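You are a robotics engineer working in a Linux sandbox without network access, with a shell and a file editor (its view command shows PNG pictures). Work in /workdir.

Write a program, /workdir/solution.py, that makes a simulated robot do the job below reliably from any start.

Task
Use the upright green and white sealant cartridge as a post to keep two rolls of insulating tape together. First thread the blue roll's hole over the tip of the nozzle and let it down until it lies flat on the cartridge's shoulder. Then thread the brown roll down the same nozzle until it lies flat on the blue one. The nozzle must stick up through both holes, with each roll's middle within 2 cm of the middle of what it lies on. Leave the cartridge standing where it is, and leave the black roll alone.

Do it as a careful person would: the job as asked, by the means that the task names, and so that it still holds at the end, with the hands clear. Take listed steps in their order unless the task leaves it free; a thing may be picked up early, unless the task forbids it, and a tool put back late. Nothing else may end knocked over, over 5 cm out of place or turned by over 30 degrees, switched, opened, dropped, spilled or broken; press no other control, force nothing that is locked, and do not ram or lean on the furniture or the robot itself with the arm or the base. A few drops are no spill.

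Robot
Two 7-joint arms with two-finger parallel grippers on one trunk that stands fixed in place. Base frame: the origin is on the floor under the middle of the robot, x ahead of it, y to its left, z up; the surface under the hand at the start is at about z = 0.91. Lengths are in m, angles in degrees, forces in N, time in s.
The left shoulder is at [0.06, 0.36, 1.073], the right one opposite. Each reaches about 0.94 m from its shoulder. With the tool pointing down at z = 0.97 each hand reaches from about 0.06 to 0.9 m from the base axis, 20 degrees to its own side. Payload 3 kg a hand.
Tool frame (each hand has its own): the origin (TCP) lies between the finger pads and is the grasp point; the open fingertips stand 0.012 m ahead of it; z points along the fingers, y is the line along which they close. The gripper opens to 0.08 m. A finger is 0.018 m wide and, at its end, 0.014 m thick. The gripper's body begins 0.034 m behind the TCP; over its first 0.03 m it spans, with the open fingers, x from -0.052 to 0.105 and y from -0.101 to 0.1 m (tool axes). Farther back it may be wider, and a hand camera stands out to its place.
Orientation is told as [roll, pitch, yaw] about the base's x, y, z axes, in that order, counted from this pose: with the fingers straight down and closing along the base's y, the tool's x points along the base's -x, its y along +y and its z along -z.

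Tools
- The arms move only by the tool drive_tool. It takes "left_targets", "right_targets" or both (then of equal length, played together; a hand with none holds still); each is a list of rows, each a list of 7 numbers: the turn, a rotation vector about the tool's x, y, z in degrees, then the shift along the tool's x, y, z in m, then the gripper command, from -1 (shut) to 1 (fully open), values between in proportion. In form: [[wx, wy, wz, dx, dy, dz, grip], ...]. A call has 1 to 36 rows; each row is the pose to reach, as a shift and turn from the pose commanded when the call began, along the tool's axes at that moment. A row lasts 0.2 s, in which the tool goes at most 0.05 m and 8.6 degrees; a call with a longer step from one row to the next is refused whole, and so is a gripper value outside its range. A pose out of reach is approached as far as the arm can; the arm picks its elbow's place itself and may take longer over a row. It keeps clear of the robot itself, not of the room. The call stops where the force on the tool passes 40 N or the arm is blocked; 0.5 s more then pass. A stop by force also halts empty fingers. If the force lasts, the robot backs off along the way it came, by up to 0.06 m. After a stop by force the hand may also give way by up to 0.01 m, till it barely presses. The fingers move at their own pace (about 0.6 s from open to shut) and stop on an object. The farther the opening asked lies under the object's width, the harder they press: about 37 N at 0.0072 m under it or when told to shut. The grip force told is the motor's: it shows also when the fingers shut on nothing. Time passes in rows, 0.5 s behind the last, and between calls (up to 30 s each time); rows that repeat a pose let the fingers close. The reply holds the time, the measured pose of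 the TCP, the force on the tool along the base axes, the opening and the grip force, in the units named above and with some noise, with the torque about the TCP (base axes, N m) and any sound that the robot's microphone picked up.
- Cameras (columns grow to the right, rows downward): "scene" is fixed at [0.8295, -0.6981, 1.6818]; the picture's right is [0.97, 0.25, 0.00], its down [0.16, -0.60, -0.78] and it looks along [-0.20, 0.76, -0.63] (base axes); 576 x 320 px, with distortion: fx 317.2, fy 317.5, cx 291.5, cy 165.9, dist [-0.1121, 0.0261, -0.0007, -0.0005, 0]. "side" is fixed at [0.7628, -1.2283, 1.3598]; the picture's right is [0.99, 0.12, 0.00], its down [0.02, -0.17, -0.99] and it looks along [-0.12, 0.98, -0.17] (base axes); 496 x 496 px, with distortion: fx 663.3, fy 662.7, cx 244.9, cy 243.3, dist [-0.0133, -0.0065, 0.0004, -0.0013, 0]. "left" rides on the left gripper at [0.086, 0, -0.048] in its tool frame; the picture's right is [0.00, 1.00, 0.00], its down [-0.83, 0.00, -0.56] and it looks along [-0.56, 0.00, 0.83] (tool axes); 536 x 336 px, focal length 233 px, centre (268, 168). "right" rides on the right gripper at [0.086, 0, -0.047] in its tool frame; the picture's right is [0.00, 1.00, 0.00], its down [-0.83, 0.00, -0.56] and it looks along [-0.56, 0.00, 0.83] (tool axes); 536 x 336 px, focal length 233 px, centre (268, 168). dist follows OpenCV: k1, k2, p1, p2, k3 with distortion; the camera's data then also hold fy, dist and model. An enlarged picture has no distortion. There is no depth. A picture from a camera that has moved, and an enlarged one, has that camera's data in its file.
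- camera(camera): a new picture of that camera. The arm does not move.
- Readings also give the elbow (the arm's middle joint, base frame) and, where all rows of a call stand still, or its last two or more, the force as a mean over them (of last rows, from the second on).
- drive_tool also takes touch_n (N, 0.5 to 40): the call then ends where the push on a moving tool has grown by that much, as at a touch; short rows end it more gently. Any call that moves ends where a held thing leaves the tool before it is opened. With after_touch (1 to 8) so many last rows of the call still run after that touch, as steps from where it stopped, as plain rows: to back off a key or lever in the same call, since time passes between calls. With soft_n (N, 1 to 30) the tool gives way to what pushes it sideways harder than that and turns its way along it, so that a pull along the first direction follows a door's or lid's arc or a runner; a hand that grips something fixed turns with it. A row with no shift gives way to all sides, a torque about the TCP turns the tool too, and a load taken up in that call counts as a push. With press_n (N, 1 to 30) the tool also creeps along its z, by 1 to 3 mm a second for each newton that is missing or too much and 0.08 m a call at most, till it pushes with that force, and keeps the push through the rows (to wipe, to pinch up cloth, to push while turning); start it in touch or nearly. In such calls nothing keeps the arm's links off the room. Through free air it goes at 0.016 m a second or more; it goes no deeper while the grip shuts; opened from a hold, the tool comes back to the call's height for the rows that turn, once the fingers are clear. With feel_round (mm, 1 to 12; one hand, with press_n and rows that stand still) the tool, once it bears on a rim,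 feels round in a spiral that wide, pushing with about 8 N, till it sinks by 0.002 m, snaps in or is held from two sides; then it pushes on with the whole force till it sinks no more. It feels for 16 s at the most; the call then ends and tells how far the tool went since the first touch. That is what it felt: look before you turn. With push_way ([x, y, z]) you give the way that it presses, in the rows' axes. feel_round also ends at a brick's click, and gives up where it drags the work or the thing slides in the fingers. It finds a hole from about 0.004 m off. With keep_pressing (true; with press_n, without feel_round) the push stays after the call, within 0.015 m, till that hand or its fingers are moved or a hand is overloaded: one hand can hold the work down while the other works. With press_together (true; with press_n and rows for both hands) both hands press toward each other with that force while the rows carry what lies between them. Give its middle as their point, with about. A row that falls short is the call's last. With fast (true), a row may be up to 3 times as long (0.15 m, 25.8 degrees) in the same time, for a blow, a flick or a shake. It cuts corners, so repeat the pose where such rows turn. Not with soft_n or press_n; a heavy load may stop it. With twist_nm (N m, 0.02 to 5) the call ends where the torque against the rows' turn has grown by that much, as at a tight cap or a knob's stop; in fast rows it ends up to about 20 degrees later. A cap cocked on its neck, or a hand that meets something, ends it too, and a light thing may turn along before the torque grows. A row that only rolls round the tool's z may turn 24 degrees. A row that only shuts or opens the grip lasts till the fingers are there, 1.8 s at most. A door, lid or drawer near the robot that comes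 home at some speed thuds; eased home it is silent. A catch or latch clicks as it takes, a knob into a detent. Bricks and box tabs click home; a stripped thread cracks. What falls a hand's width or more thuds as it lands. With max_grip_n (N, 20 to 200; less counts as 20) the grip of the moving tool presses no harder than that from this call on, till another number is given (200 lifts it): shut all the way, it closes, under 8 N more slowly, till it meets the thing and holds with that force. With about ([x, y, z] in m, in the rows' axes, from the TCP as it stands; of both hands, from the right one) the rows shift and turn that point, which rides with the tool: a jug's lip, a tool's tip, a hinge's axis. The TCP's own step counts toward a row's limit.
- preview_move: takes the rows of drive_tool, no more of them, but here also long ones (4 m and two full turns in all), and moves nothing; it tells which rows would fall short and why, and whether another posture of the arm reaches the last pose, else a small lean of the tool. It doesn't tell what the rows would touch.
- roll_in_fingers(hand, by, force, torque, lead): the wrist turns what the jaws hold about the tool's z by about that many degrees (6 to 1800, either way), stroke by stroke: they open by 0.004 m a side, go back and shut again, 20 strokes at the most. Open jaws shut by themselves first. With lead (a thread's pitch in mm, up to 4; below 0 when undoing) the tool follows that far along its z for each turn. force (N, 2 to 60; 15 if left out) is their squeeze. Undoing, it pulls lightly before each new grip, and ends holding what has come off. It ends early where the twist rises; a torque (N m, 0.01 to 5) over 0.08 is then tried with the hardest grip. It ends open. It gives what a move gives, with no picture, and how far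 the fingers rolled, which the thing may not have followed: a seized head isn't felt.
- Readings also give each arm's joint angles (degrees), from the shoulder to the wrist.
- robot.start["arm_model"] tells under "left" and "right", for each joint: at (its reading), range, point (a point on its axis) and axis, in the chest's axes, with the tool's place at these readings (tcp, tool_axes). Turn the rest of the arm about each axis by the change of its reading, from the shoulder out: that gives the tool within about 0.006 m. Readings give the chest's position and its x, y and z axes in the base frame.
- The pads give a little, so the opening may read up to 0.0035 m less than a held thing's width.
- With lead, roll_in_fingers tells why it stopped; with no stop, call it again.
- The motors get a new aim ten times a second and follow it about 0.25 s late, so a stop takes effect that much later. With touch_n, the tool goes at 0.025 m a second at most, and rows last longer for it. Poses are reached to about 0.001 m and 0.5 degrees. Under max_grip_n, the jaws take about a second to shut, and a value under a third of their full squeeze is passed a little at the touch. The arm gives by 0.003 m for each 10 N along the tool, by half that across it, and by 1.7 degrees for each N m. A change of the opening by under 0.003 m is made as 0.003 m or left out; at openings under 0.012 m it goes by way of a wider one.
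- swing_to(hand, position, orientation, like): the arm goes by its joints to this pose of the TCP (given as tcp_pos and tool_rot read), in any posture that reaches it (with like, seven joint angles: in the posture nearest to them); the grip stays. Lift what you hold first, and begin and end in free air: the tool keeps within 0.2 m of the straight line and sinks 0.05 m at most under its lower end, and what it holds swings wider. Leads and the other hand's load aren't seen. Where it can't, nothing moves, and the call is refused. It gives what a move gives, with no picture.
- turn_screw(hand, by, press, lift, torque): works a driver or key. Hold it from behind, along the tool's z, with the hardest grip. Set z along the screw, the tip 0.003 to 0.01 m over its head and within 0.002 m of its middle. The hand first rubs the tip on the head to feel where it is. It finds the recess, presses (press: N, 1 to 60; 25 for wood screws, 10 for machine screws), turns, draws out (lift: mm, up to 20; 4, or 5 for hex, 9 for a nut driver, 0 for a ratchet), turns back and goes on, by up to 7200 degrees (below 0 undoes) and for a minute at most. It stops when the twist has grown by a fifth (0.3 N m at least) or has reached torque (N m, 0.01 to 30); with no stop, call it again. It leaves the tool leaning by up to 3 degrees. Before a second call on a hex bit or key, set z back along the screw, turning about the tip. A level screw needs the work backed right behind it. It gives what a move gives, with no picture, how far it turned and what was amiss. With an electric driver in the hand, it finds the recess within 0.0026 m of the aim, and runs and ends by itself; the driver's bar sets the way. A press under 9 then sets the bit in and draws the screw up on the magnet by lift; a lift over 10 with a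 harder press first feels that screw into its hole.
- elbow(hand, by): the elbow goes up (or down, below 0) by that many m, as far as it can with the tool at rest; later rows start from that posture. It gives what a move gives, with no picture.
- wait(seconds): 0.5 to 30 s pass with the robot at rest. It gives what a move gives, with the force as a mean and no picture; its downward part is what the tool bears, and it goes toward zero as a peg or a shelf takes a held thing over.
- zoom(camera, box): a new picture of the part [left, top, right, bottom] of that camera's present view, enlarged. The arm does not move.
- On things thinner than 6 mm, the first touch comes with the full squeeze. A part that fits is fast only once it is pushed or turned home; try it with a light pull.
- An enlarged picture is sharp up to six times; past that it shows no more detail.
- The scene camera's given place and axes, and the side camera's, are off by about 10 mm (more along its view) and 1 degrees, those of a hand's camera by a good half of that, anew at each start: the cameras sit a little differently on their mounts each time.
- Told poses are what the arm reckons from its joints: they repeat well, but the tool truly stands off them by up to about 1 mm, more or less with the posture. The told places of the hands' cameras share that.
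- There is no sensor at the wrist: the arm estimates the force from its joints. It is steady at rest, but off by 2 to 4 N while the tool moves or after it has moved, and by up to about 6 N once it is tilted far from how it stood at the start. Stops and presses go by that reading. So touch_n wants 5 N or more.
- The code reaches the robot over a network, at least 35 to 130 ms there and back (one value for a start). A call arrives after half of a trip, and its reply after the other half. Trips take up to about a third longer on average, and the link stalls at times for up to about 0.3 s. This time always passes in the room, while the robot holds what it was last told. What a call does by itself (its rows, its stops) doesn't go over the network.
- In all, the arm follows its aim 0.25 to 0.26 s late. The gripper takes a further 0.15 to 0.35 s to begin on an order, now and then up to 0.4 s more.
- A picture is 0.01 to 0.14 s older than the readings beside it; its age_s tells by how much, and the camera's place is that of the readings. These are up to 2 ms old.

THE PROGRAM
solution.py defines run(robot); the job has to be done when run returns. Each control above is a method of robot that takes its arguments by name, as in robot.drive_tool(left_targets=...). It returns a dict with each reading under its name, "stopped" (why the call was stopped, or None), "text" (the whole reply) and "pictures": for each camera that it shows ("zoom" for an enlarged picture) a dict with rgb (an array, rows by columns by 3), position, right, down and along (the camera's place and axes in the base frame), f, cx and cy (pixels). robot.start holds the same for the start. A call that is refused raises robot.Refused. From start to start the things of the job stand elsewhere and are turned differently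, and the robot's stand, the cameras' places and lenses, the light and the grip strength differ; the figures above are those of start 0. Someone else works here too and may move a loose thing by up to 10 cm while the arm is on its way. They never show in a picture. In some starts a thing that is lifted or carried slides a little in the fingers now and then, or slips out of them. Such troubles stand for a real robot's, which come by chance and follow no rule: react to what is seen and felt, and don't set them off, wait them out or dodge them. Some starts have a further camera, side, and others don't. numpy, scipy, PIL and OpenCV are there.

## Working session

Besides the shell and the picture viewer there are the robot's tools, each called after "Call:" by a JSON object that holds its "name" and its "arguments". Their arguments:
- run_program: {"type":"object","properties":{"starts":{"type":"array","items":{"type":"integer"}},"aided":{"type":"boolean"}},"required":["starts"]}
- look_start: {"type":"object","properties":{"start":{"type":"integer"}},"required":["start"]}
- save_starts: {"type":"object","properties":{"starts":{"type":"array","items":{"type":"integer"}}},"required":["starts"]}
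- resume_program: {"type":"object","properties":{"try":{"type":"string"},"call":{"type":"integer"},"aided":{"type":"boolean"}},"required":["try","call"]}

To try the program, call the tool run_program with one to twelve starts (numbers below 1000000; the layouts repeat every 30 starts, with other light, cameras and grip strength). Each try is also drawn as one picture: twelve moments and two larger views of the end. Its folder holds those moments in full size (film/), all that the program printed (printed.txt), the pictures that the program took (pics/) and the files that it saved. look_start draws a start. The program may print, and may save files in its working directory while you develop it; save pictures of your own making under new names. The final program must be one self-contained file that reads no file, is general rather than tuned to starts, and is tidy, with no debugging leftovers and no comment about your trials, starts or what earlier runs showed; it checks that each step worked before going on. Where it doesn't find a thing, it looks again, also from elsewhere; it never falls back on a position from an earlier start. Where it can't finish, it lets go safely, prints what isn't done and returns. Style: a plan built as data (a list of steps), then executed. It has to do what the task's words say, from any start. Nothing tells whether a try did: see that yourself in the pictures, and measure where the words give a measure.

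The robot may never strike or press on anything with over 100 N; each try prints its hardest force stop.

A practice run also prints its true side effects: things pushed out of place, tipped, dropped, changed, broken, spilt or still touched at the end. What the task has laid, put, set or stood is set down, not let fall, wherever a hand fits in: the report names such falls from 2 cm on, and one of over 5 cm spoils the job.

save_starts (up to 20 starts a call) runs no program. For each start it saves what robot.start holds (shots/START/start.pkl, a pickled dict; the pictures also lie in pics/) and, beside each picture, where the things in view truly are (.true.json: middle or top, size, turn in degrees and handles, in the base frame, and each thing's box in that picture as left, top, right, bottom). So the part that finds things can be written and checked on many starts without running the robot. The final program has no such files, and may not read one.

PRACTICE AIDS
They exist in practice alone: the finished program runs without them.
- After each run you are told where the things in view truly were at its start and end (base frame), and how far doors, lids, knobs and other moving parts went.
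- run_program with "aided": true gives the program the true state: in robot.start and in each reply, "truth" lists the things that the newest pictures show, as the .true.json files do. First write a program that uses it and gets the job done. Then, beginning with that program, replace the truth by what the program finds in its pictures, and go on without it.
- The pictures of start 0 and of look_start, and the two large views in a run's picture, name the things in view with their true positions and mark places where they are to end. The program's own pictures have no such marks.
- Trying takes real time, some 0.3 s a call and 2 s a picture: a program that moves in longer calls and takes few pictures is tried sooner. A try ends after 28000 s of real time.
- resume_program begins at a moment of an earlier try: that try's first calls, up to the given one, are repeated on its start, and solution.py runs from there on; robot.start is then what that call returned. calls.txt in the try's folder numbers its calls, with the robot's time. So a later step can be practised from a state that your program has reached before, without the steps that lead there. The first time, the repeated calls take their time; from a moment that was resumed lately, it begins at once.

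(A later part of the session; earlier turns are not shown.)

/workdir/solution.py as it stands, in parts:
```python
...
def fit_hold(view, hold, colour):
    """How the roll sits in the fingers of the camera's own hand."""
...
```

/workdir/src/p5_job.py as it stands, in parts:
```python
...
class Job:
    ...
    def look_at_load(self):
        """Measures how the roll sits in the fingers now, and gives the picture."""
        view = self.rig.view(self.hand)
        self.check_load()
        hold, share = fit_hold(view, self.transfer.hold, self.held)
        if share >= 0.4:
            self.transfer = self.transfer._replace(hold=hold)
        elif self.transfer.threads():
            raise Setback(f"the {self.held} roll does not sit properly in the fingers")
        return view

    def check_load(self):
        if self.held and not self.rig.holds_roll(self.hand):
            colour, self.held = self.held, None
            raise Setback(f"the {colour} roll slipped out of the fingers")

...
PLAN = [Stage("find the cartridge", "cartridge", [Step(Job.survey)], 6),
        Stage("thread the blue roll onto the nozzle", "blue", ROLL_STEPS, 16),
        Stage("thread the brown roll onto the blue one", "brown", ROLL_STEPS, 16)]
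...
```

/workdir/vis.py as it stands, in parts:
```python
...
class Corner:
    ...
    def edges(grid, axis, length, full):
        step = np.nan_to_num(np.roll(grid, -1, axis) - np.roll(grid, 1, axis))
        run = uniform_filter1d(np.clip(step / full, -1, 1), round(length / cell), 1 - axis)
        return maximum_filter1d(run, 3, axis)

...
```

```bash
cd /workdir && cat src/p3_vision.py
```

```text
# ------------------------------------------------------------------------------------------------ seeing

# Weights of the logarithmic red, green and blue.
LIGHT, GREEN, BLUE, TAN = np.array([[1 / 3] * 3, [-0.5, 1, -0.5], [-1, 0, 1], [0.7, 0.5, -0.2]])
ROLL_HUES = {"blue": np.array([-0.6, -0.6, 0.9]), "brown": np.array([0.9, -0.7, -0.5]), "black": -0.9 * LIGHT}

Fit = namedtuple("Fit", "values share")
LEAST_SHARE, LEAST_MATCH = 0.5, {"blue": 0.25, "brown": 0.45}
by_share = attrgetter("share")


class View:
    """A picture in logarithmic colours, with the camera that took it and the hand that carries the camera."""

    def __init__(self, picture, tool=None, mount=np.zeros(6)):
        self.log = cv2.GaussianBlur(np.log(picture["rgb"].astype(np.float32) + 16), (0, 0), 0.7)
        told_axes = np.array([picture[key] for key in ("right", "down", "along")], float).T
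        self.eye = picture["position"] + told_axes @ mount[:3]
        self.axes = told_axes @ turned(mount[3:])
        self.focal = np.array([picture["f"], picture.get("fy", picture["f"])])
        self.centre = np.array([picture["cx"], picture["cy"]]) - 0.5
        self.dist = picture.get("dist")
        self.tool, self.cartridge, self.screening_rolls = tool, None, []

    def project(self, points):
        local = (points - self.eye) @ self.axes
        ahead = local[..., 2:] > 0.01
        xy = local[..., :2] / np.where(ahead, local[..., 2:], 1)
        if self.dist is not None:
            k1, k2, p1, p2, k3 = self.dist
            r2, cross = dot(xy, xy), 2 * xy[..., :1] * xy[..., 1:]
            ahead = ahead & (r2 < 2)
            xy = xy * (1 + r2 * (k1 + r2 * (k2 + r2 * k3))) + cross * [p1, p2] + (r2 + 2 * xy ** 2) * [p2, p1]
        return np.where(ahead, xy * self.focal + self.centre, -1e3)

    def inside(self, pixels):
        return ((pixels > 2) & (pixels < np.array(self.log.shape[1::-1]) - 3)).all(-1)

    def colours(self, pixels):
        flat = np.clip(pixels, -1e3, 1e4).reshape(-1, 2).astype(np.float32)
        padded = np.resize(flat, (-(-len(flat) // 256), 256, 2))
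        values = cv2.remap(self.log, padded, None, cv2.INTER_LINEAR, borderMode=cv2.BORDER_REPLICATE)
        return values.reshape(-1, 3)[:len(flat)].reshape(*pixels.shape[:-1], 3)

    def sample(self, points):
        """The colours at these points of the room; nan outside the picture."""
        pixels = self.project(points)
        return np.where(self.inside(pixels)[..., None], self.colours(pixels), np.nan)

    def normals(self, points, tangent, side):
        """The pixels of points on edges, and the direction across each edge toward its side."""
        pixels = self.project(points)
        normal = unit(self.project(points + 1e-4 * tangent) - pixels)[:, ::-1] * [1, -1]
        return pixels, normal * np.sign(dot(self.project(points + 1e-4 * side) - pixels, normal))

    def sees(self, points):
        """Which points lie in the picture, and not behind a roll, the cartridge or the camera's own fingers."""
        seen = self.inside(self.project(points))
        for middle, up in self.screening_rolls:
            for level in (-ROLL_H / 2, 0, ROLL_H / 2):
                share = ((middle - self.eye) @ up + level) / np.minimum((points - self.eye) @ up, -1e-6)
                hit = self.eye + share[..., None] * (points - self.eye)
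                radius = np.linalg.norm(np.cross(hit - middle, up), axis=-1)
                seen &= ~((share > 0) & (share < 1) & (radius > HOLE_R - 0.001) & (radius < ROLL_R + 0.002))
        if self.cartridge is not None:
            rays = (points - self.eye)[..., None, :] * np.linspace(0.3, 0.98, 70)[:, None] + self.eye
            within = np.linalg.norm((rays - self.cartridge)[..., :2], axis=-1) < TUBE_R - 0.003
            seen &= ~(within & (rays[..., 2] < SHOULDER_Z - 0.005)).any(-1)
        if self.tool is not None:
            position, axes, width = self.tool
            eye, local = (self.eye - position) @ axes, (points - position) @ axes
            for x in (0.0105, 0.0, -0.0105):
                share = (x - eye[0]) / np.minimum(local[..., 0] - eye[0], -1e-6)
                hit = eye + share[..., None] * (local - eye)
                aside, z = np.abs(hit[..., 1]) - width / 2, hit[..., 2]
                thickness = 0.0155 + np.clip(-0.006 - z, 0, 0.016)
                seen &= ~((share < 1) & (z < 0.0135) & (aside > -0.001) & (aside < thickness))
        return seen


class Outline:
    """Points on a thing's edges: each has a tangent, a side, and the change of colour toward that side."""

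    def __init__(self):
        self.parts = []

    def add(self, points, tangent, side, change, shown=True, thin_line=False):
        count = len(points)
        self.parts.append([points] + [np.broadcast_to(v, (count, 3)) for v in (tangent, side, change)]
                          + [np.broadcast_to(v, count) for v in (shown, thin_line)])
        return self

    def edge(self, start, end, count, side, change, shown=True):
        return self.add(np.linspace(start, end, count), unit(np.subtract(end, start)), side, change, shown)

    def arrays(self):
        return [np.concatenate(column) for column in zip(*self.parts)]


def fit_outline(view, outline_of, guess, spread, reaches, faintest=0.06):
    """Moves a model's values until its outline lies on the picture's edges, sought so many pixels far.

    Gives the values, and the share of the outline in view that lies on an edge.
    """
    guess, spread = np.array(guess, float), np.array(spread, float)
    values, share = guess, 0.0
    for reach in reaches:
        *columns, shown, thin_line = outline_of(values).arrays()
        use = shown & view.sees(columns[0])
        if use.sum() < 28:
            return Fit(values, 0.0)
        points, tangent, side, change = (column[use] for column in columns)
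        pixels, normal = view.normals(points, tangent, side)
        steps = np.arange(-reach - 2, reach + 2.1, 0.5)
        profile = (view.colours(pixels[:, None] + steps[:, None] * normal[:, None]) * change[:, None]).sum(-1)
        flanks = profile[:, :-8], profile[:, 8:]
        ridge = profile[:, 4:-4] - np.maximum(*flanks) / 2 - sum(flanks) / 4
        response = np.where(thin_line[use, None], ridge, profile[:, 6:-2] - profile[:, 2:-6])
        steps = steps[4:-4]
        peak = (response * np.exp(-0.5 * (steps / reach) ** 2))[:, 1:-1].argmax(1) + 1
        before, top, after = (response[np.arange(len(peak)), peak + k] for k in (-1, 0, 1))
        between = 0.25 * (after - before) / np.maximum(2 * top - before - after, 1e-6)
        offset, strength = steps[peak] + np.clip(between, -0.5, 0.5), np.clip(top / faintest - 0.5, 0, 1)
        slope = np.hstack([dot(view.project(outline_of(values + nudge).arrays()[0][use]) - pixels, normal)
                           for nudge in 0.01 * np.diag(spread)]) / 0.01
        move = np.zeros(len(values))
        for scale in np.geomspace(reach, max(0.5, reach / 6), 6):
            weighted = slope.T * strength / (1 + ((offset - slope @ move) / scale) ** 2) ** 2 / 2
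            move = np.linalg.solve(weighted @ slope + np.eye(len(values)),
                                   weighted @ offset + (guess - values) / spread)
        values = values + move * spread
        share = float(np.mean((np.abs(offset - slope @ move) < 1.2) & (top > faintest)))
    return Fit(values, share)


def pad_outline(width):
    """The edges of the two dark finger pads as the hand's camera sees them, in tool axes."""
    half, thick, root, back, tip = 0.00875, 0.0094, 0.0087, -0.0055, 0.0097
    outline = Outline()
    for s in (1, -1):
        y = s * width / 2
        (outline
         .edge((half, y + s * thick, back + 0.001), (half, y + s * thick, tip - 0.002), 12, (0, s, 0), LIGHT)
         .edge((half - 0.003, y + s * root, back), (0.002 - half, y + s * root, back), 10, (0, s, 0), LIGHT)
         .edge((half - 0.0003, y + s * 0.001, tip), (half - 0.0003, y + s * 0.008, tip), 8, (0, 0, 1), LIGHT)
         .edge((-half, y + s * 0.001, back), (-half, y + s * 0.007, back), 8, (0, 0, -1), LIGHT)
         .edge((-half, y, back + 0.0005), (-half, y, back + 0.005), 5, (0, -s, 0), LIGHT))
    return outline


def fit_mount(picture, tool, guess=None):
    """How a hand's camera truly sits, as shift and turn in its own axes, from where it shows the pads."""
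    view, (position, axes, width) = View(picture), tool
    points, tangent, side, change, _, _ = pad_outline(width).arrays()
    points, tangent, side = position + points @ axes.T, tangent @ axes.T, side @ axes.T
    if guess is None:
        shifts = np.mgrid[-12:13, -12:13, -22:23:2].reshape(3, -1).T / 1000
        pixels, normal = view.project(points - (shifts @ view.axes.T)[:, None]), view.normals(points, tangent, side)[1]
        contrast = (view.colours(pixels + 2.5 * normal) - view.colours(pixels - 2.5 * normal)) @ LIGHT
        guess = shifts[np.clip(contrast, -0.2, 0.7).sum(1).argmax()]

    def outline_of(values):
        local = ((points - view.eye) @ view.axes - values[:3]) @ turned([0, 0, values[3]])
        return Outline().add(view.eye + local @ view.axes.T, tangent, side, change)

    values, share = fit_outline(view, outline_of, [*guess[:3], 0], [0.005, 0.005, 0.005, 0.008], (6, 4, 3, 2), 0.12)
    return Fit(np.insert(values, 3, [0, 0]), share)


def search_corner(views, near):
    """The corner whose panel, back wall and tray edges best match the pictures, round a point on the counter."""
    cell, best, found = 0.008, -np.inf, None
    u, v = np.mgrid[-0.72:0.72:cell, -0.8:0.6:cell]

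    def edge(grid, axis, length, full, middle):
        step = np.nan_to_num(np.roll(grid, -1, axis) - np.roll(grid, 1, axis))
        run = uniform_filter1d(np.clip(step / full, -1, 1), round(length / cell), 1 - axis)
        return np.roll(maximum_filter1d(run, 3, axis), [-round(m / cell) for m in middle], (0, 1))

    for yaw in np.radians(np.arange(-72, 73, 3)):
        points, score = Corner(*near[:2], yaw).place(u, v), 0
        for view in views:
            colours = view.sample(points)
            light, blue = colours @ LIGHT, colours @ BLUE
            score = (score + 2 * edge(-light, 1, COUNTER_DEPTH, 0.3, (COUNTER_DEPTH / 2, 0))
                     + edge(light, 0, TRAY_FROM_PANEL, 0.2, (COUNTER_DEPTH, -TRAY_FROM_PANEL / 2))
                     + edge(-blue, 1, 0.48, 0.15, ((TRAY_FRONT + TRAY_BACK) / 2, -TRAY_FROM_PANEL))
                     + edge(blue, 0, 0.4, 0.15, (TRAY_FRONT, -TRAY_FROM_PANEL - 0.2)))
        score[(u > 0.02) | (u < -COUNTER_DEPTH) | (v < 0) | (v > 0.55)] = -np.inf
        if score.max() > best:
            best, found = score.max(), Corner(*points.reshape(-1, 3)[score.argmax(), :2], yaw)
    return found


def fit_corner(view, corner, first=False):
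    """The corner's pose from the near feet of the panel and the back wall; at first from all edges in view."""
    facing, rim, tray = corner.local(view.eye)[1] < -0.02, COUNTER_Z + 0.002, -TRAY_FROM_PANEL
    panel_foot = np.linspace((0.02, -PANEL_SEAM), (COUNTER_DEPTH - 0.02, -PANEL_SEAM), 110).T
    wall_foot = np.linspace((COUNTER_DEPTH, -0.02), (COUNTER_DEPTH, -0.45), 80).T
    panel_shown, wall_shown = (facing & (first | (np.linalg.norm(corner.place(*foot) - view.eye, axis=1) < 0.4))
                               for foot in (panel_foot, wall_foot))

    def outline_of(pose):
        at, (u, v, _) = Corner(*pose).place, Corner(*pose).axes.T
        return (Outline()
                .add(at(*panel_foot), u, -v, LIGHT, panel_shown)
                .add(at(*wall_foot), v, u, LIGHT, wall_shown)
                .edge(at(0, 0, COUNTER_Z + 0.02), at(0, 0, COUNTER_Z + 0.4), 30, -u, LIGHT, facing and first)
                .edge(at(TRAY_FRONT + 0.02, tray, rim), at(TRAY_BACK - 0.02, tray, rim), 40, -v, BLUE, first)
                .edge(at(TRAY_FRONT, tray - 0.03, rim), at(TRAY_FRONT, tray - 0.3, rim), 20, u, BLUE, first)
                .edge(at(TRAY_BACK, tray - 0.03, rim), at(TRAY_BACK, tray - 0.3, rim), 20, -u, BLUE, first))

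    spread, reaches = ((0.015, 0.015, 0.03), (7, 5, 3, 2)) if first else ((0.006, 0.006, 0.006), (20, 12, 7, 4, 2))
    return fit_outline(view, outline_of, corner.pose, spread, reaches)


def search_cartridge(views, near=(0.6, 0), reach=(0.55, 1), step=0.008):
    """The foot's place at which the pictures best show the green label between white, and how well they do."""
    x, y = (np.arange(middle - half, middle + half, step) for middle, half in zip(near, reach))
    feet = np.stack(np.meshgrid(x, y, 0.0), -1).reshape(-1, 1, 3)
    label = np.linspace(LABEL_Z[2] + 0.012, LABEL_Z[3] - 0.012, 6)[:, None] * UP
    white = np.array([LABEL_Z[1:3].mean(), LABEL_Z[2] - 0.012, LABEL_Z[3] + 0.012])[:, None] * UP
    score = 0
    for view in views:
        toward = unit((view.eye - feet) * [1, 1, 0])
        front, aside = feet + TUBE_R * toward, 1.7 * TUBE_R * np.cross(UP, toward)
        on, band, plain, left, right = (
            np.clip(np.nan_to_num(view.sample(points) @ GREEN) / 0.3 - 0.5, 0, 1).mean(1)
            for points in (front + label, front + LABEL_Z[:2].mean() * UP, front + white,
                           feet + aside + label, feet - aside + label))
        score = score + np.maximum(on + 0.3 * band - plain - (left + right) / 2, 0)
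    return Fit(feet[score.argmax(), 0, :2], score.max())


def fit_cartridge(view, guess):
    """The place of the cartridge's foot from the edges of its green label and band."""
    ring = circle(72)

    def outline_of(values):
        foot, radius, outline = np.append(values[:2], 0), values[2], Outline()
        toward, cosine = unit((view.eye - foot) * [1, 1, 0]), radius / max(apart(view.eye, foot), radius + 0.005)
        for low, high, count in ((*LABEL_Z[:2], 5), (*LABEL_Z[2:], 24)):
            for s in (1, -1):
                out = cosine * toward + s * np.sqrt(1 - cosine ** 2) * np.cross(UP, toward)
                flank = foot + radius * out
                outline.edge(flank + (low + 0.003) * UP, flank + (high - 0.003) * UP, count, -out, GREEN)
        for z, green_side in zip(LABEL_Z[1:], (-UP, UP, -UP)):
            outline.add(foot + TUBE_R * ring + z * UP, np.cross(UP, ring), green_side, GREEN,
                        ring @ toward > cosine + 0.2)
        return outline

    values, share = fit_outline(view, outline_of, [*guess[:2], TUBE_R], (0.01, 0.01, 0.001), (20, 12, 7, 4, 2))
    return Fit(values[:2], share)


def fit_nozzle(view, guess):
    """The place of the cartridge from above, by the light foot of its nozzle on the shaded shoulder."""
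    ring = circle(60)

    def outline_of(xy):
        foot = np.append(xy, NOZZLE_FOOT_Z)
        behind_cone = ring @ (foot - view.eye) > 0.6 * NOZZLE_R * (view.eye - foot)[2] / (TIP_Z - NOZZLE_FOOT_Z)
        return Outline().add(foot + NOZZLE_R * ring, np.cross(UP, ring), -ring, LIGHT, ~behind_cone)

    starts = guess[:2] + np.mgrid[-8:9, -8:9].reshape(2, -1).T / 1000
    inner, outer = (view.sample(np.insert(starts, 2, NOZZLE_FOOT_Z, 1)[:, None] + (NOZZLE_R + d) * circle(16)) @ LIGHT
                    for d in (-0.0015, 0.0015))
    start = starts[np.clip(np.nan_to_num(inner - outer), -0.3, 0.3).sum(1).argmax()]
    return fit_outline(view, outline_of, start, (0.003, 0.003), (3, 2))


def roll_outline(view, roll, colour):
    """A roll's outer edges and the thin light line of its core."""
    (middle, up), hue = roll, ROLL_HUES[colour]
    ring, sight = circle(48) @ tipped(UP, up).T, view.eye - middle
    tangent, top, bottom = np.cross(up, ring), middle + ROLL_H / 2 * up, middle - ROLL_H / 2 * up
    facing = ring @ sight > ROLL_R
    return (Outline()
            .add(top + RIM_R * ring, tangent, -ring - 0.3 * up, hue, ~facing | (sight @ up < ROLL_H / 2))
            .add(bottom + RIM_R * ring, tangent, 0.3 * up - ring, hue, facing)
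            .add(top + CORE_R * ring, tangent, ring, TAN, unit(sight) @ up > 0.3, thin_line=True))


def fit_roll(view, guess, colour, resting=False):
    """A roll's pose near a guess. One that rests keeps its height and tilt."""
    up = guess.up * (1 if guess.up @ (view.eye - guess.middle) > 0 else -1)

    def roll_of(values):
        return Roll(values[:3], turned(values[3:]) @ up)

    spread = np.array([0.006, 0.006, 0.004, 0.12, 0.12, 0.12]) * ([1, 1, 1e-4, 1e-4, 1e-4, 1] if resting else 1)
    values, share = fit_outline(view, lambda values: roll_outline(view, roll_of(values), colour),
                                [*guess.middle, 0, 0, 0], spread, (9, 6, 3, 2))
    return Fit(roll_of(values), share)


def roll_contrast(view, middles, up):
    """The colours round a roll's face less that of its surroundings, for each of these middles."""
    axes, facing = tipped(UP, up).T, np.clip(2 * dot(unit(view.eye - middles), up), -1, 1)
    faces = (middles + ROLL_H / 2 * facing * up)[..., None, :]
    face = view.sample(faces + np.concatenate([radius * circle(10) for radius in (0.0235, 0.03)]) @ axes)
    around = view.sample(faces + 0.054 * circle(12) @ axes)
    order = np.argsort(-(around @ LIGHT), -1)[..., 3:5, None]
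    return np.nan_to_num(face - np.take_along_axis(around, order, -2).mean(-2, keepdims=True))


def roll_colour(contrast):
    """The colour that a roll's contrast with the counter stands for, or None."""
    light, green, blue = (np.median(contrast, 0) @ weights for weights in (LIGHT, GREEN, BLUE))
    if not (light < -0.2 and green < 0.08):
        return None
    return "blue" if blue > 0.25 else "brown" if blue < -0.135 else "black"


def counter_grid(corner, step):
    return corner.place(*np.mgrid[0:COUNTER_DEPTH - 0.005:step, -0.8:-0.005:step], COUNTER_Z + ROLL_H / 2)


def counter_colour(view, corner):
    """The colour of the lighter part of the counter in a picture; nan if that shows none of it."""
    points = corner.place(*np.mgrid[0.01:0.6:0.012, -0.43:-0.005:0.012].reshape(2, -1))
    colours = view.sample(points[view.sees(points)])
    if not len(colours):
        return np.full(3, np.nan)
    return np.median(colours[colours @ LIGHT >= np.median(colours @ LIGHT)], 0)


def likeness(view, points, colour, counter):
    """From 0 to 1, how much the picture has a roll's colour at these points, against the counter's."""
    contrast = np.nan_to_num(view.sample(points) - counter)
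    light, green, blue = (contrast @ weights for weights in (LIGHT, GREEN, BLUE))
    if colour == "blue":
        return np.clip(blue / 0.25 - 0.8, 0, 1) * np.clip(-green / 0.06, 0, 1)
    return np.clip(-(blue + green) / 0.15 - 0.7, 0, 1) * np.clip(-light / 0.3, 0, 1)


def silhouette_match(view, middles, up, colour, counter):
    """For a roll at each middle, how much more of its colour is within its silhouette than just outside."""
    sight = unit(view.eye - middles)[..., None, :]
    outward = unit(np.cross(sight, circle(12) @ view.axes.T))
    cosine = np.minimum(np.abs(dot(outward, up)), 1)
    reach = ROLL_R * np.sqrt(1 - cosine ** 2) + ROLL_H / 2 * cosine
    ring = 0.0265 * circle(12) @ tipped(UP, up).T + ROLL_H / 2 * np.clip(2 * dot(sight, up), -1, 1) * up
    inner, outer = likeness(view, middles[..., None, :] + np.stack([ring, (reach + 0.005) * outward]), colour, counter)
    return inner.mean(-1) - outer.mean(-1)


def has_colour(view, roll, colour, counter):
    return silhouette_match(view, *roll, colour, counter) > LEAST_MATCH[colour]


def find_lying_rolls(view, corner):
    """The rolls that a picture shows lying on the counter, as a fit for each colour."""
    grid, counter, found = counter_grid(corner, 0.005), counter_colour(view, corner), {}
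    contrast = roll_contrast(view, grid, UP)
    score = np.clip(np.maximum(-contrast @ LIGHT, contrast @ ROLL_HUES["blue"]) / 0.5, -0.3, 1).mean(-1)
    score += 0.1 * np.clip(-contrast @ LIGHT, 0, 1).mean(-1)
    peaks = (score == maximum_filter(score, 9)) & (score > 0.35)
    for index in np.argsort(-score[peaks])[:10]:
        colour = roll_colour(contrast[peaks][index])
        if colour is not None:
            fit = fit_roll(view, Roll(grid[peaks][index], UP), colour, resting=True)
            shown = next((name for name in LEAST_MATCH if has_colour(view, fit.values, name, counter)), "black")
            if shown == colour and fit.share > (found[colour].share if colour in found else LEAST_SHARE):
                found[colour] = fit
    return found


def follow_roll(view, guess, colour, scene):
    """A roll's pose near a guess. On the counter it lies or stands, unless it clearly leans on something."""
    fit = fit_roll(view, guess, colour)
    if not fit.values.on_post():
        middle, up = fit.values
        up = UP if fit.values.tilt() < 45 else unit(up * [1, 1, 0])
        rest = fit_roll(view, Roll(np.append(middle[:2], COUNTER_Z + half_height(up)), up), colour, resting=True)
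        if rest.share > fit.share - 0.12 or scene.room(middle, colour) > 0.003:
            fit = rest
    return fit if has_colour(view, fit.values, colour, counter_colour(view, scene.corner)) else fit._replace(share=0)


def search_roll(view, colour, scene):
    """The best fit of a roll in any pose: on the counter, on another roll, against something or on the nozzle."""
    leans = [(0, 1), (20, 8), (45, 10), (68, 16), (90, 16)]
    ups = np.concatenate([np.sin(np.radians(lean)) * circle(count) + np.cos(np.radians(lean)) * UP
                          for lean, count in leans])
    grid, counter = counter_grid(scene.corner, 0.006).reshape(-1, 3), counter_colour(view, scene.corner)
    near = likeness(view, grid[:, None] + 0.012 * UP + 0.02 * circle(8), colour, counter).mean(1)
    grid = grid[np.argsort(-near)[:600]]
    post = scene.seat() + np.mgrid[-16:17:4, -16:17:4, 0:17:8].reshape(3, -1).T / 1000
    guesses = []
    for up in ups:
        lifts = [0, ROLL_H] if up[2] == 1 else [half_height(up) - ROLL_H / 2]
        middles = np.concatenate([grid + lift * UP for lift in lifts] + [post] * int(up[2] > 0.5))
        match = silhouette_match(view, middles, up, colour, counter)
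        guesses.append(Fit(Roll(middles[match.argmax()], up), match.max()))
    guesses = sorted(guesses, key=by_share)[-6:]
    fit = max((follow_roll(view, guess, colour, scene) if match > 0.3 else Fit(guess, 0)
               for guess, match in guesses[::-1]), key=by_share)
    return fit if fit.share >= LEAST_SHARE + 0.1 else fit._replace(share=0)


def fit_hold(view, hold, colour):
    """How the roll sits in the fingers of the camera's own hand."""

    def outline_of(values):
        return roll_outline(view, Hold(values[3], values[:3]).roll(*view.tool[:2]), colour)

    values, share = fit_outline(view, outline_of, [*hold.middle, hold.tilt], (0.004, 0.001, 0.004, 5), (14, 8, 4, 2))
    return Fit(Hold(values[3], values[:3]), share)
```

```bash
cd /workdir && cat src/p4_rig.py src/debug.py build.py dbg.sh b2.sh
```

```text
# ------------------------------------------------------------------------------------- working the robot

TOLD_AXES = np.diag([-1.0, 1.0, -1.0])
CAMERA_ON_HAND = np.array([0.086, 0, -0.047])
SQUEEZE, HELD_WIDTH = 0.056, 0.0665
TOUCH_N = 10


class Setback(Exception):
    """A step did not work."""


class Rig:
    """The robot's controls in terms of poses (position, axes), postures (radians) and openings."""

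    def __init__(self, robot):
        self.robot, self.readings = robot, dict(robot.start)
        self.arms = {hand: Arm(hand) for hand in HANDS}
        self.openings = dict.fromkeys(HANDS, WIDEST)
        self.mounts = defaultdict(list)

    def call(self, control, **arguments):
        reply = getattr(self.robot, control)(**arguments)
        self.readings.update(reply)
        return reply

    def pose(self, hand):
        turn = Rotation.from_euler("xyz", self.readings[hand + "_tool_rot"], degrees=True)
        return np.array(self.readings[hand + "_tcp_pos"]), turn.as_matrix() @ TOLD_AXES

    def joints(self, hand):
        return np.radians(self.readings[hand + "_joint angles"])

    def width(self, hand):
        return self.readings[hand + "_width"]

    def holds_roll(self, hand):
        return abs(self.width(hand) - HELD_WIDTH) < 0.004

    def view(self, camera):
        """A new picture. A hand's camera is calibrated on its first few that show the open fingers."""
        picture, mounts = self.call("camera", camera=camera)["pictures"][camera], self.mounts[camera]
        tool = (*self.pose(camera), self.width(camera)) if camera in HANDS else None
        if tool:
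            picture["position"] = tool[0] + tool[1] @ CAMERA_ON_HAND
        if tool and self.openings[camera] == WIDEST and len(mounts) < 5:
            mount, share = fit_mount(picture, tool, mounts[-1] if len(mounts) > 1 else None)
            if share > 0.6:
                mounts.append(mount)
        return View(picture, tool, np.median(mounts, 0) if mounts else np.zeros(6))

    def drive(self, hand, moves, **options):
        rows = [[*map(float, move), 2 * self.openings[hand] / WIDEST - 1] for move in moves]
        return self.call("drive_tool", **{hand + "_targets": rows}, **options)

    def miss(self, hand, pose):
        return np.linalg.norm(self.pose(hand)[0] - pose[0])

    def glide(self, hand, pose, pace=0.025, **options):
        """Moves the tool straight to a pose, easing in and out, and tells whether it got there unstopped."""
        position, axes = self.pose(hand)
        turn, shift = Rotation.from_matrix(axes.T @ pose[1]).as_rotvec(degrees=True), (pose[0] - position) @ axes
        count = min(int(max(np.linalg.norm(shift) / pace, np.linalg.norm(turn) / 5.5, 1)) + 1, 36)
        time = np.arange(1, count + 1) / count
        reply = self.drive(hand, np.outer(time ** 2 * (3 - 2 * time), [*turn, *shift]), **options)
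        return not reply["stopped"] and self.miss(hand, pose) < 0.004

    def feel(self, hand, pose, margin=0.004):
        """Feels its way to within a margin of a pose. The force is only estimated, so a touch counts if it repeats."""
        loaded = self.holds_roll(hand)
        for _ in range(2):
            self.glide(hand, pose, pace=0.004, touch_n=TOUCH_N)
            if self.miss(hand, pose) < margin or loaded != self.holds_roll(hand):
                break
        return self.miss(hand, pose) < margin

    def grip(self, hand, opening):
        self.openings[hand] = opening
        self.drive(hand, np.zeros((2, 6)))

    def swing(self, hand, posture):
        """Moves the joints straight to a posture, or part of the way where the robot refuses the whole."""
        for share in (1, 0.5, 0.25):
            target = self.joints(hand) + share * (posture - self.joints(hand))
            position, axes = (part[0] for part in self.arms[hand].tool(target))
            orientation = Rotation.from_matrix(axes @ TOLD_AXES).as_euler("xyz", degrees=True)
            try:
                reply = self.call("swing_to", hand=hand, position=position.tolist(),
                                  orientation=orientation.tolist(), like=np.degrees(target).tolist())
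            except self.robot.Refused:
                continue
            if reply["stopped"]:
                raise Setback(f"the {hand} arm was stopped on its way")
            return share == 1
        raise Setback(f"the {hand} arm found no way")

# ======== debug wrapper
import pickle,time,builtins
np.set_printoptions(precision=1,suppress=True,linewidth=220)
LOG=[]; TR={}
_F=open('debug.txt','w')
def dbg(*a): builtins.print(*a,file=_F,flush=True)
def _truth(job):
    T=job.rig.readings.get('truth') or []
    for t in T:
        if 'cartridge' in t['name']: TR['cart']=np.array(t['centre'])
    return [(np.array(t['centre']),t['tilt']) for t in T if 'roll of ins' in t['name']]
def _vs(job,roll):
    T=_truth(job)
    t=min(T,key=lambda t:np.linalg.norm(t[0]-roll.middle),default=None)
    if t is None or np.linalg.norm(t[0]-roll.middle)>.08: return '@%s %.0f'%(roll.middle*1000,roll.tilt())
    return '%s %.0f/%s'%((roll.middle-t[0])*1000,roll.tilt(),t[1])
_call=Rig.call
def call(self,control,**a):
    before={h:self.joints(h) for h in HANDS}
    try: r=_call(self,control,**a)
    except self.robot.Refused as e:
        dbg('   REFUSED',control,np.degrees(before.get(a.get('hand'),0)),np.array(a.get('like',0)),e); raise
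    if r.get('stopped'): dbg('   STOP',TR.get('step'),r['clock'],control,r['stopped'][:130],np.array(r[self.job.hand+'_contact_force']),'\n      q',np.degrees(self.joints(self.job.hand)))
    if control=='swing_to':
        d=np.degrees(self.joints(a['hand']))-a['like']
        if np.abs(d).max()>6: dbg('   drift',np.array(a['like']),d)
    if control=='drive_tool':
        h=[k for k in HANDS if k+'_targets' in a][0]; p,R=self.arms[h].tool(self.joints(h))
        P,_=self.arms[h].follow(before[h],p,R,10); d=np.degrees(self.joints(h)-P[0,-1])
        if np.abs(d).max()>4: dbg('   dls dev',TR.get('step'),np.degrees(P[0,-1]),d)
    return r
Rig.call=call
_view=Rig.view
def view(self,camera):
    v=_view(self,camera); J=self.job; m=self.mounts[camera]
    LOG.append(dict(camera=camera,picture=self.readings['pictures'][camera],tool=v.tool,mount=np.median(m,0) if m else np.zeros(6),truth=self.readings.get('truth'),clock=self.readings['clock'],
        held=J.held,hold=J.transfer and tuple(J.transfer.hold),step=TR.get('step'),subject=TR.get('subject'),threaded={k:tuple(r) for k,r in J.scene.threaded.items()},corner=J.scene.corner and J.scene.corner.pose,cartridge=J.scene.cartridge,rolls={k:tuple(r) for k,r in J.scene.rolls.items()},joints={h:self.joints(h) for h in HANDS}))
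    _truth(J); dbg(' pic%d'%(len(LOG)-1),camera,TR.get('step'),'t=%.1f'%self.readings['clock'])
    return v
Rig.view=view
_init=Job.__init__
def init(self,robot): _init(self,robot); self.rig.job=TR['job']=self
Job.__init__=init
def _spy(name,show):
    f=globals()[name]
    def g(*a,**k):
        r=f(*a,**k); show(r,*a); return r
    globals()[name]=g
_c=lambda xy:((xy-TR['cart'][:2]) if 'cart' in TR else xy)*1000
_spy('fit_cartridge',lambda r,*a:r.share and dbg('     cart %.2f'%r.share,_c(r.values)))
_spy('fit_nozzle',lambda r,*a:dbg('     nozzle %.2f'%r.share,_c(r.values)))
_spy('fit_corner',lambda r,*a:r.share and dbg('     corner %.2f'%r.share,r.values*[1000,1000,57.3],'gaps',(np.array([COUNTER_DEPTH,0])-Corner(*r.values).local(TR['job'].scene.cartridge)[:2])*1000))
_spy('fit_mount',lambda r,*a:dbg('     mount %.2f'%r.share,r.values[[0,1,2,5]]*1000))
_spy('fit_hold',lambda r,v,*a:dbg('     HOLD %.2f'%r.share,aim(r.values.tilt)@r.values.middle*1000,'%.1f'%r.values.tilt,'err',_vs(TR['job'],r.values.roll(*v.tool[:2]))))
_spy('search_roll',lambda r,v,c,s:dbg('     search',c,'%.2f'%r.share,_vs(TR['job'],r.values)))
_spy('find_lying_rolls',lambda r,*a:r and dbg('     lying',*['%s %.2f %s'%(c,f.share,_vs(TR['job'],f.values)) for c,f in r.items()]))
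_hd=lambda f:np.degrees(np.arctan2(f[1,0],f[0,0]))
_spy('plan_pass',lambda b,*a:dbg('PLAN',b and '%s%d cost %.1f %.0f>%.0f %s n=%d foot %s lean %d entry %s'%(b.hand[0],b.hold.tilt,b.cost,_hd(b.frames[0]),_hd(b.frames[1]),'post' if b.threads() else 'RELAY %s %s'%(b.kind(),b.middles[1]*100),len(b.stops),b.stops[FOOT][:2]*100,b.stops[-2][2],np.degrees(b.entry))))
_or=Job.observe_roll
def observe_roll(self,view,colour):
    r=_or(self,view,colour); dbg('     roll',colour,_vs(self,self.scene.rolls[colour]) if r else 'unseen'); return r
Job.observe_roll=observe_roll
_acc=Job.accept
def accept(self,colour,tol):
    s=self.scene; r=s.rolls[colour]; dbg('ACCEPT?',colour,(r.middle-[*s.cartridge[:2],s.seat()[2]])*1000,'tilt %.1f'%r.tilt()); _acc(self,colour,tol)
Job.accept=accept
def _wrap(f):
    def g(job,c):
        TR['step']=f.__name__; TR['subject']=c; t=time.process_time(); f(job,c)
        if time.process_time()-t>4: dbg('   cpu',f.__name__,'%.1f'%(time.process_time()-t))
    g.__name__=f.__name__; return g
PLAN=[s._replace(steps=[f._replace(action=_wrap(f.action)) for f in s.steps]) for s in PLAN]
_run=run
def run(robot):
    try: _run(robot)
    finally: pickle.dump(LOG,open('log.pkl','wb'))
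def print(*a):
    dbg('>>',TR.get('step'),*a); builtins.print(*a)
_grip=Rig.grip
def grip(self,hand,c):
    F=np.array(self.readings[hand+'_contact_force']); z=self.pose(hand)[0][2]; gap=self.job.space(hand,TR['subject']).clearance(self.joints(hand))
    _grip(self,hand,c); r=self.readings; dbg('  grip %.3f'%c,'t=%.1f'%r['clock'],'w %.1f'%(self.width(hand)*1000),'F',r[hand+'_gripper_force'],'z %.1f'%(z*1000),F,np.array(r[hand+'_contact_force']),'gap %.1f'%(gap*1000))
Rig.grip=grip
import sys,glob
parts=sorted(glob.glob('/workdir/src/p[0-9]*.py'))
s=''.join(open(p).read() for p in parts).rstrip()+'\n'
open('/workdir/core.py','w').write(s)
for extra in sys.argv[1:]:
    if extra!='final': s+='\n\n'+open('/workdir/src/'+extra+'.py').read()
if sys.argv[1:]: open('/workdir/solution.py','w').write(s)
#!/bin/sh
# dbg.sh RUN START : compact debug view
grep -v "mount\|corner\|lying\|cpu\| pic" runs/$1_start$2/debug.txt | sed 's/stopped in row \([0-9]*\) ([a-z]* hand): the force on the tool changed.*\(\[[^]]*\]\)$/row \1 touch \2/' | cut -c1-200
cat src/p[0-3]*.py > core2.py
```

```bash
cd /workdir && grep -h -B3 "HOLD 0.[0-4]" runs/02[0-8]_start*/debug.txt | grep -v "mount\|corner\|lying" | grep "HOLD\|pic" | head -80; grep -c HOLD runs/02[5-8]_start*/debug.txt | awk -F: '{s+=$2} END{print s}'
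```

```text
 pic7 left carry t=23.6
     HOLD 0.36 [  4.7  -1.6 -28.8] 56.2 err [-3.8  1.   0.9] 4/19
 pic7 right carry t=51.0
     HOLD 0.48 [ 0.1 -0.6 -6.9] -33.8 err [ 0.6 -1.5 -0.1] 1/0
 pic8 right set_down t=52.2
     HOLD 0.46 [-0.9 -0.4 -6.5] -32.5 err [-0.2 -0.6 -0.1] 1/1
 pic7 left carry t=55.3
     HOLD 0.48 [-0.7  0.2 -6.4] -33.2 err [ 1.3 -0.5 -0.2] 0/0
 pic8 left set_down t=57.7
     HOLD 0.48 [-0.5  0.8 -6.8] -34.0 err [-0.6 -1.4 -0.1] 1/0
 pic16 right carry t=86.2
     HOLD 0.51 [-0.1  0.3 -3.9] -0.7 err @[ 614.4 -158.4  953.8] 1
 pic17 right set_down t=87.2
     HOLD 0.47 [ 0.   0.2 -3.8] -0.9 err @[ 590.2 -135.8  954.4] 0
 pic6 scene approach t=22.4
 pic7 right carry t=27.6
     HOLD 0.13 [-2.4 -0.1 -6.9] 51.8 err @[854.6  30.6 953.4] 0
 pic30 right thread t=101.1
     HOLD 0.36 [ 2.7  0.1 -5.8] 51.5 err @[ 913.2 -194.7 1218. ] 1
 pic79 right thread t=301.4
     HOLD 0.38 [ 2.8  0.1 -5.5] 51.2 err @[ 914.3 -194.7 1217.3] 1
 pic85 right thread t=336.9
     HOLD 0.49 [ 3.1  0.  -5.3] 50.8 err @[ 915.  -195.2 1217.8] 1
 pic6 left carry t=24.1
     HOLD 0.06 [ 2.9 -0.  -6. ] 51.8 err @[791.7 142.3 954.4] 0
380
```

```bash
cd /workdir && ./dbg.sh 028 247 | grep ">>\|PLAN\|grip 0.056\|ACCEPT\|HOLD" | cut -c1-170; cat runs/028_start247/printed.txt | tail -30
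```

```text
PLAN r52 cost 19.4 15>-12 post n=9 foot [  9.  -18.2] lean 0 entry [  49.9  -37.1   -4.8  153.5  -62.2   29.7 -103.2]
  grip 0.056 t=16.1 w 66.5 F 34.1 z 925.5 [-0.9  1.1  1.3] [-0.8  1.1  1.5] gap 22.4
     HOLD 0.79 [ 2.6 -0.  -5.9] 51.1 err @[419.2 -50.4 954.9] 1
>> carry Setback: the blue roll slipped out of the fingers
PLAN r52 cost 14.7 -12>-10 post n=9 foot [  9.  -18.2] lean 0 entry [ 51.8 -19.9 -11.8 136.5 -66.4  47.2 -86.6]
  grip 0.056 t=38.3 w 67.2 F 34.1 z 925.3 [0.5 1.  2.9] [0.6 1.1 3.2] gap 22.6
     HOLD 0.88 [ 1.4  0.2 -5.3] 50.3 err @[ 608.2 -112.3  955.4] 2
     HOLD 0.88 [ 2.6  0.  -5.7] 49.3 err @[ 828.  -181.   954.7] 1
     HOLD 0.53 [ 2.6 -0.  -6.2] 51.3 err @[ 913.3 -196.  1217.1] 2
     HOLD 0.75 [ 2.6  0.  -6.1] 51.5 err @[ 913.5 -195.7 1147.9] 0
ACCEPT? blue [-0.4  0.1  0.2] tilt 2.2
PLAN r52 cost 16.0 -58>-5 post n=9 foot [  9.  -20.1] lean 0 entry [ -2.8 -23.2  36.  133.2 -41.5  70.2 -75.3]
  grip 0.056 t=72.5 w 66.6 F 34.1 z 926.0 [0.5 0.5 1.9] [1.1 0.2 1. ] gap 22.9
     HOLD 0.84 [ 2.3  0.2 -5.6] 51.4 err @[ 542.8 -291.9  954.6] 1
>> carry Setback: the brown roll slipped out of the fingers
PLAN r52 cost 14.8 -42>-5 post n=9 foot [  9.  -20.1] lean 0 entry [ -7.3 -16.2  35.9 129.2 -49.6  55.9 -82.3]
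  grip 0.056 t=93.2 w 66.5 F 33.9 z 925.4 [0.6 0.  2.9] [1.2 1.1 2.5] gap 23.1
     HOLD 0.90 [ 1.9  0.1 -5.5] 50.9 err @[ 634.6 -254.4  955.1] 1
     HOLD 0.84 [ 2.7  0.1 -5.3] 50.8 err @[ 827.9 -188.4  954.3] 0
     HOLD 0.36 [ 2.7  0.1 -5.8] 51.5 err @[ 913.2 -194.7 1218. ] 1
>> thread Setback: the brown roll does not sit properly in the fingers
PLAN r52 cost 14.8 -40>-5 post n=9 foot [  9.  -20.1] lean 0 entry [ -6.8 -18.4  34.5 131.5 -49.5  52.4 -84.1]
  grip 0.056 t=129.0 w 66.6 F 34.1 z 925.4 [1.5 2.8 1.9] [1.5 2.7 2.8] gap 23.0
>> carry Setback: the brown roll slipped out of the fingers
PLAN r52 cost 14.7 -40>-5 post n=9 foot [  9.  -20.1] lean 0 entry [ -6.2 -18.6  35.  131.6 -48.8  53.2 -84. ]
  grip 0.056 t=146.9 w 66.5 F 33.8 z 925.6 [1.8 1.7 3.6] [1.9 1.8 3.8] gap 23.1
>> carry Setback: the brown roll slipped out of the fingers
PLAN r52 cost 14.8 -40>-5 post n=9 foot [  9.  -20.1] lean 0 entry [ -6.  -19.4  34.5 132.4 -48.4  52.9 -84.3]
  grip 0.056 t=164.9 w 66.6 F 34.1 z 925.5 [1.7 3.  2.7] [1.9 3.2 2.9] gap 22.1
>> carry Setback: the brown roll slipped out of the fingers
PLAN r52 cost 14.9 -38>-5 post n=9 foot [  9.  -20.1] lean 0 entry [ -3.7 -22.8  33.2 135.6 -47.   50.8 -86.1]
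  grip 0.056 t=183.3 w 66.5 F 34.1 z 926.2 [0.2 1.5 2.6] [0.1 1.5 2.6] gap 23.3
     HOLD 0.92 [ 1.9  0.  -5.9] 51.1 err @[ 610.6 -240.7  953.7] 1
>> carry Setback: the brown roll slipped out of the fingers
PLAN r52 cost 14.6 -38>-5 post n=9 foot [  9.  -20.1] lean 0 entry [ -8.8  -9.9  38.3 123.9 -53.6  54.3 -83. ]
  grip 0.056 t=203.5 w 67.0 F 33.9 z 925.2 [ 0.8 -0.5  2.1] [ 0.9 -0.5  2.3] gap 21.8
>> carry Setback: the brown roll slipped out of the fingers
PLAN r52 cost 14.5 -38>-5 post n=9 foot [  9.  -20.1] lean 0 entry [ -8.7  -9.6  38.5 123.6 -53.7  54.6 -82.9]
  grip 0.056 t=220.8 w 67.0 F 34.2 z 926.3 [ 2.3 -0.3  2.9] [0.6 0.  0.5] gap 23.5
>> carry Setback: the brown roll slipped out of the fingers
PLAN r52 cost 14.4 -38>-5 post n=9 foot [  9.  -20.1] lean 0 entry [ -8.8 -10.   38.2 124.  -53.6  54.2 -83.1]
  grip 0.056 t=238.6 w 66.6 F 34.0 z 925.7 [1.2 0.5 3.5] [ 1.4 -0.1  3.6] gap 21.9
>> carry Setback: the brown roll slipped out of the fingers
PLAN r52 cost 14.4 -38>-5 post n=9 foot [  9.  -20.1] lean 0 entry [ -8.8  -9.7  38.3 123.7 -53.7  54.3 -83. ]
  grip 0.056 t=256.1 w 66.6 F 33.7 z 925.6 [0.3 1.2 2.7] [0.6 0.9 2.6] gap 23.2
     HOLD 0.93 [ 2.   0.1 -5.3] 51.3 err @[ 672.7 -220.2  955.4] 1
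>> carry Setback: the brown roll slipped out of the fingers
PLAN r52 cost 14.4 -32>-5 post n=9 foot [  9.  -20.1] lean 0 entry [-11.1  -6.6  38.5 121.6 -56.7  49.4 -85.9]
  grip 0.056 t=275.3 w 66.5 F 34.0 z 925.9 [ 0.6 -0.7  3.8] [ 0.7 -0.7  3.7] gap 22.4
     HOLD 0.92 [ 2.3  0.1 -5.5] 51.4 err @[ 704.8 -213.   954.3] 0
>> carry Setback: the brown roll slipped out of the fingers
PLAN r52 cost 14.4 -30>-5 post n=9 foot [  9.  -20.1] lean 0 entry [-11.7  -7.3  38.  122.5 -56.8  46.2 -87.7]
  grip 0.056 t=294.4 w 66.6 F 34.0 z 925.2 [-1.   1.3  2.3] [-1.   1.2  2.6] gap 22.7
     HOLD 0.92 [ 2.   0.1 -5. ] 51.2 err @[ 708.9 -208.5  955.2] 1
     HOLD 0.81 [ 2.   0.  -4.8] 50.7 err @[ 827.2 -187.6  954.8] 1
     HOLD 0.38 [ 2.8  0.1 -5.5] 51.2 err @[ 914.3 -194.7 1217.3] 1
>> thread Setback: the brown roll does not sit properly in the fingers
PLAN r52 cost 14.3 -27>-2 post n=9 foot [  9. -20.] lean 0 entry [ -5.1  -8.3  30.8 124.2 -57.9  43.8 -89. ]
  grip 0.056 t=329.6 w 66.6 F 34.4 z 925.1 [0.3 0.7 3.5] [0.2 0.7 3.5] gap 22.7
     HOLD 0.92 [ 2.2  0.1 -4.8] 51.0 err @[ 710.5 -209.8  956.1] 1
     HOLD 0.81 [ 2.1  0.  -4.8] 50.1 err @[ 827.8 -190.6  954.4] 1
     HOLD 0.49 [ 3.1  0.  -5.3] 50.8 err @[ 915.  -195.2 1217.8] 1
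     HOLD 0.73 [ 3.1  0.1 -5.1] 50.5 err @[ 913.9 -195.2 1167.8] 0
ACCEPT? brown [-0.4  0.8  0.4] tilt 1.1
>> judge Done: both rolls lie on the cartridge, with the nozzle through their holes.
Setback: the blue roll slipped out of the fingers
Setback: the brown roll slipped out of the fingers
Setback: the brown roll does not sit properly in the fingers
Setback: the brown roll slipped out of the fingers
Setback: the brown roll slipped out of the fingers
Setback: the brown roll slipped out of the fingers
Setback: the brown roll slipped out of the fingers
Setback: the brown roll slipped out of the fingers
Setback: the brown roll slipped out of the fingers
Setback: the brown roll slipped out of the fingers
Setback: the brown roll slipped out of the fingers
Setback: the brown roll slipped out of the fingers
Setback: the brown roll does not sit properly in the fingers
Done: both rolls lie on the cartridge, with the nozzle through their holes.
```

```bash
cd /workdir && cp -r src old/src_v3 && python3 - <<'E'
p='src/p5_job.py'; s=open(p).read()
old='''        """Measures how the roll sits in the fingers now, and gives the picture."""
        view = self.rig.view(self.hand)
        self.check_load()
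        hold, share = fit_hold(view, self.transfer.hold, self.held)
        if share >= 0.4:
'''
new='''        """Measures how the roll sits in the fingers now, and gives the picture. A change needs clearer edges."""
        view, before = self.rig.view(self.hand), self.transfer.hold
        self.check_load()
        hold, share = fit_hold(view, before, self.held)
        changed = np.linalg.norm(hold.middle - before.middle) > 0.002 or abs(hold.tilt - before.tilt) > 3
        if share >= (0.4 if changed else 0.22):
'''
assert old in s; s=s.replace(old,new)
s=s.replace('ROLL_STEPS, 16)','ROLL_STEPS, 30)')
open(p,'w').write(s)
E
python3 build.py debug && python3 -c "import ast;ast.parse(open('solution.py').read())"
```

```text
(no output)
```

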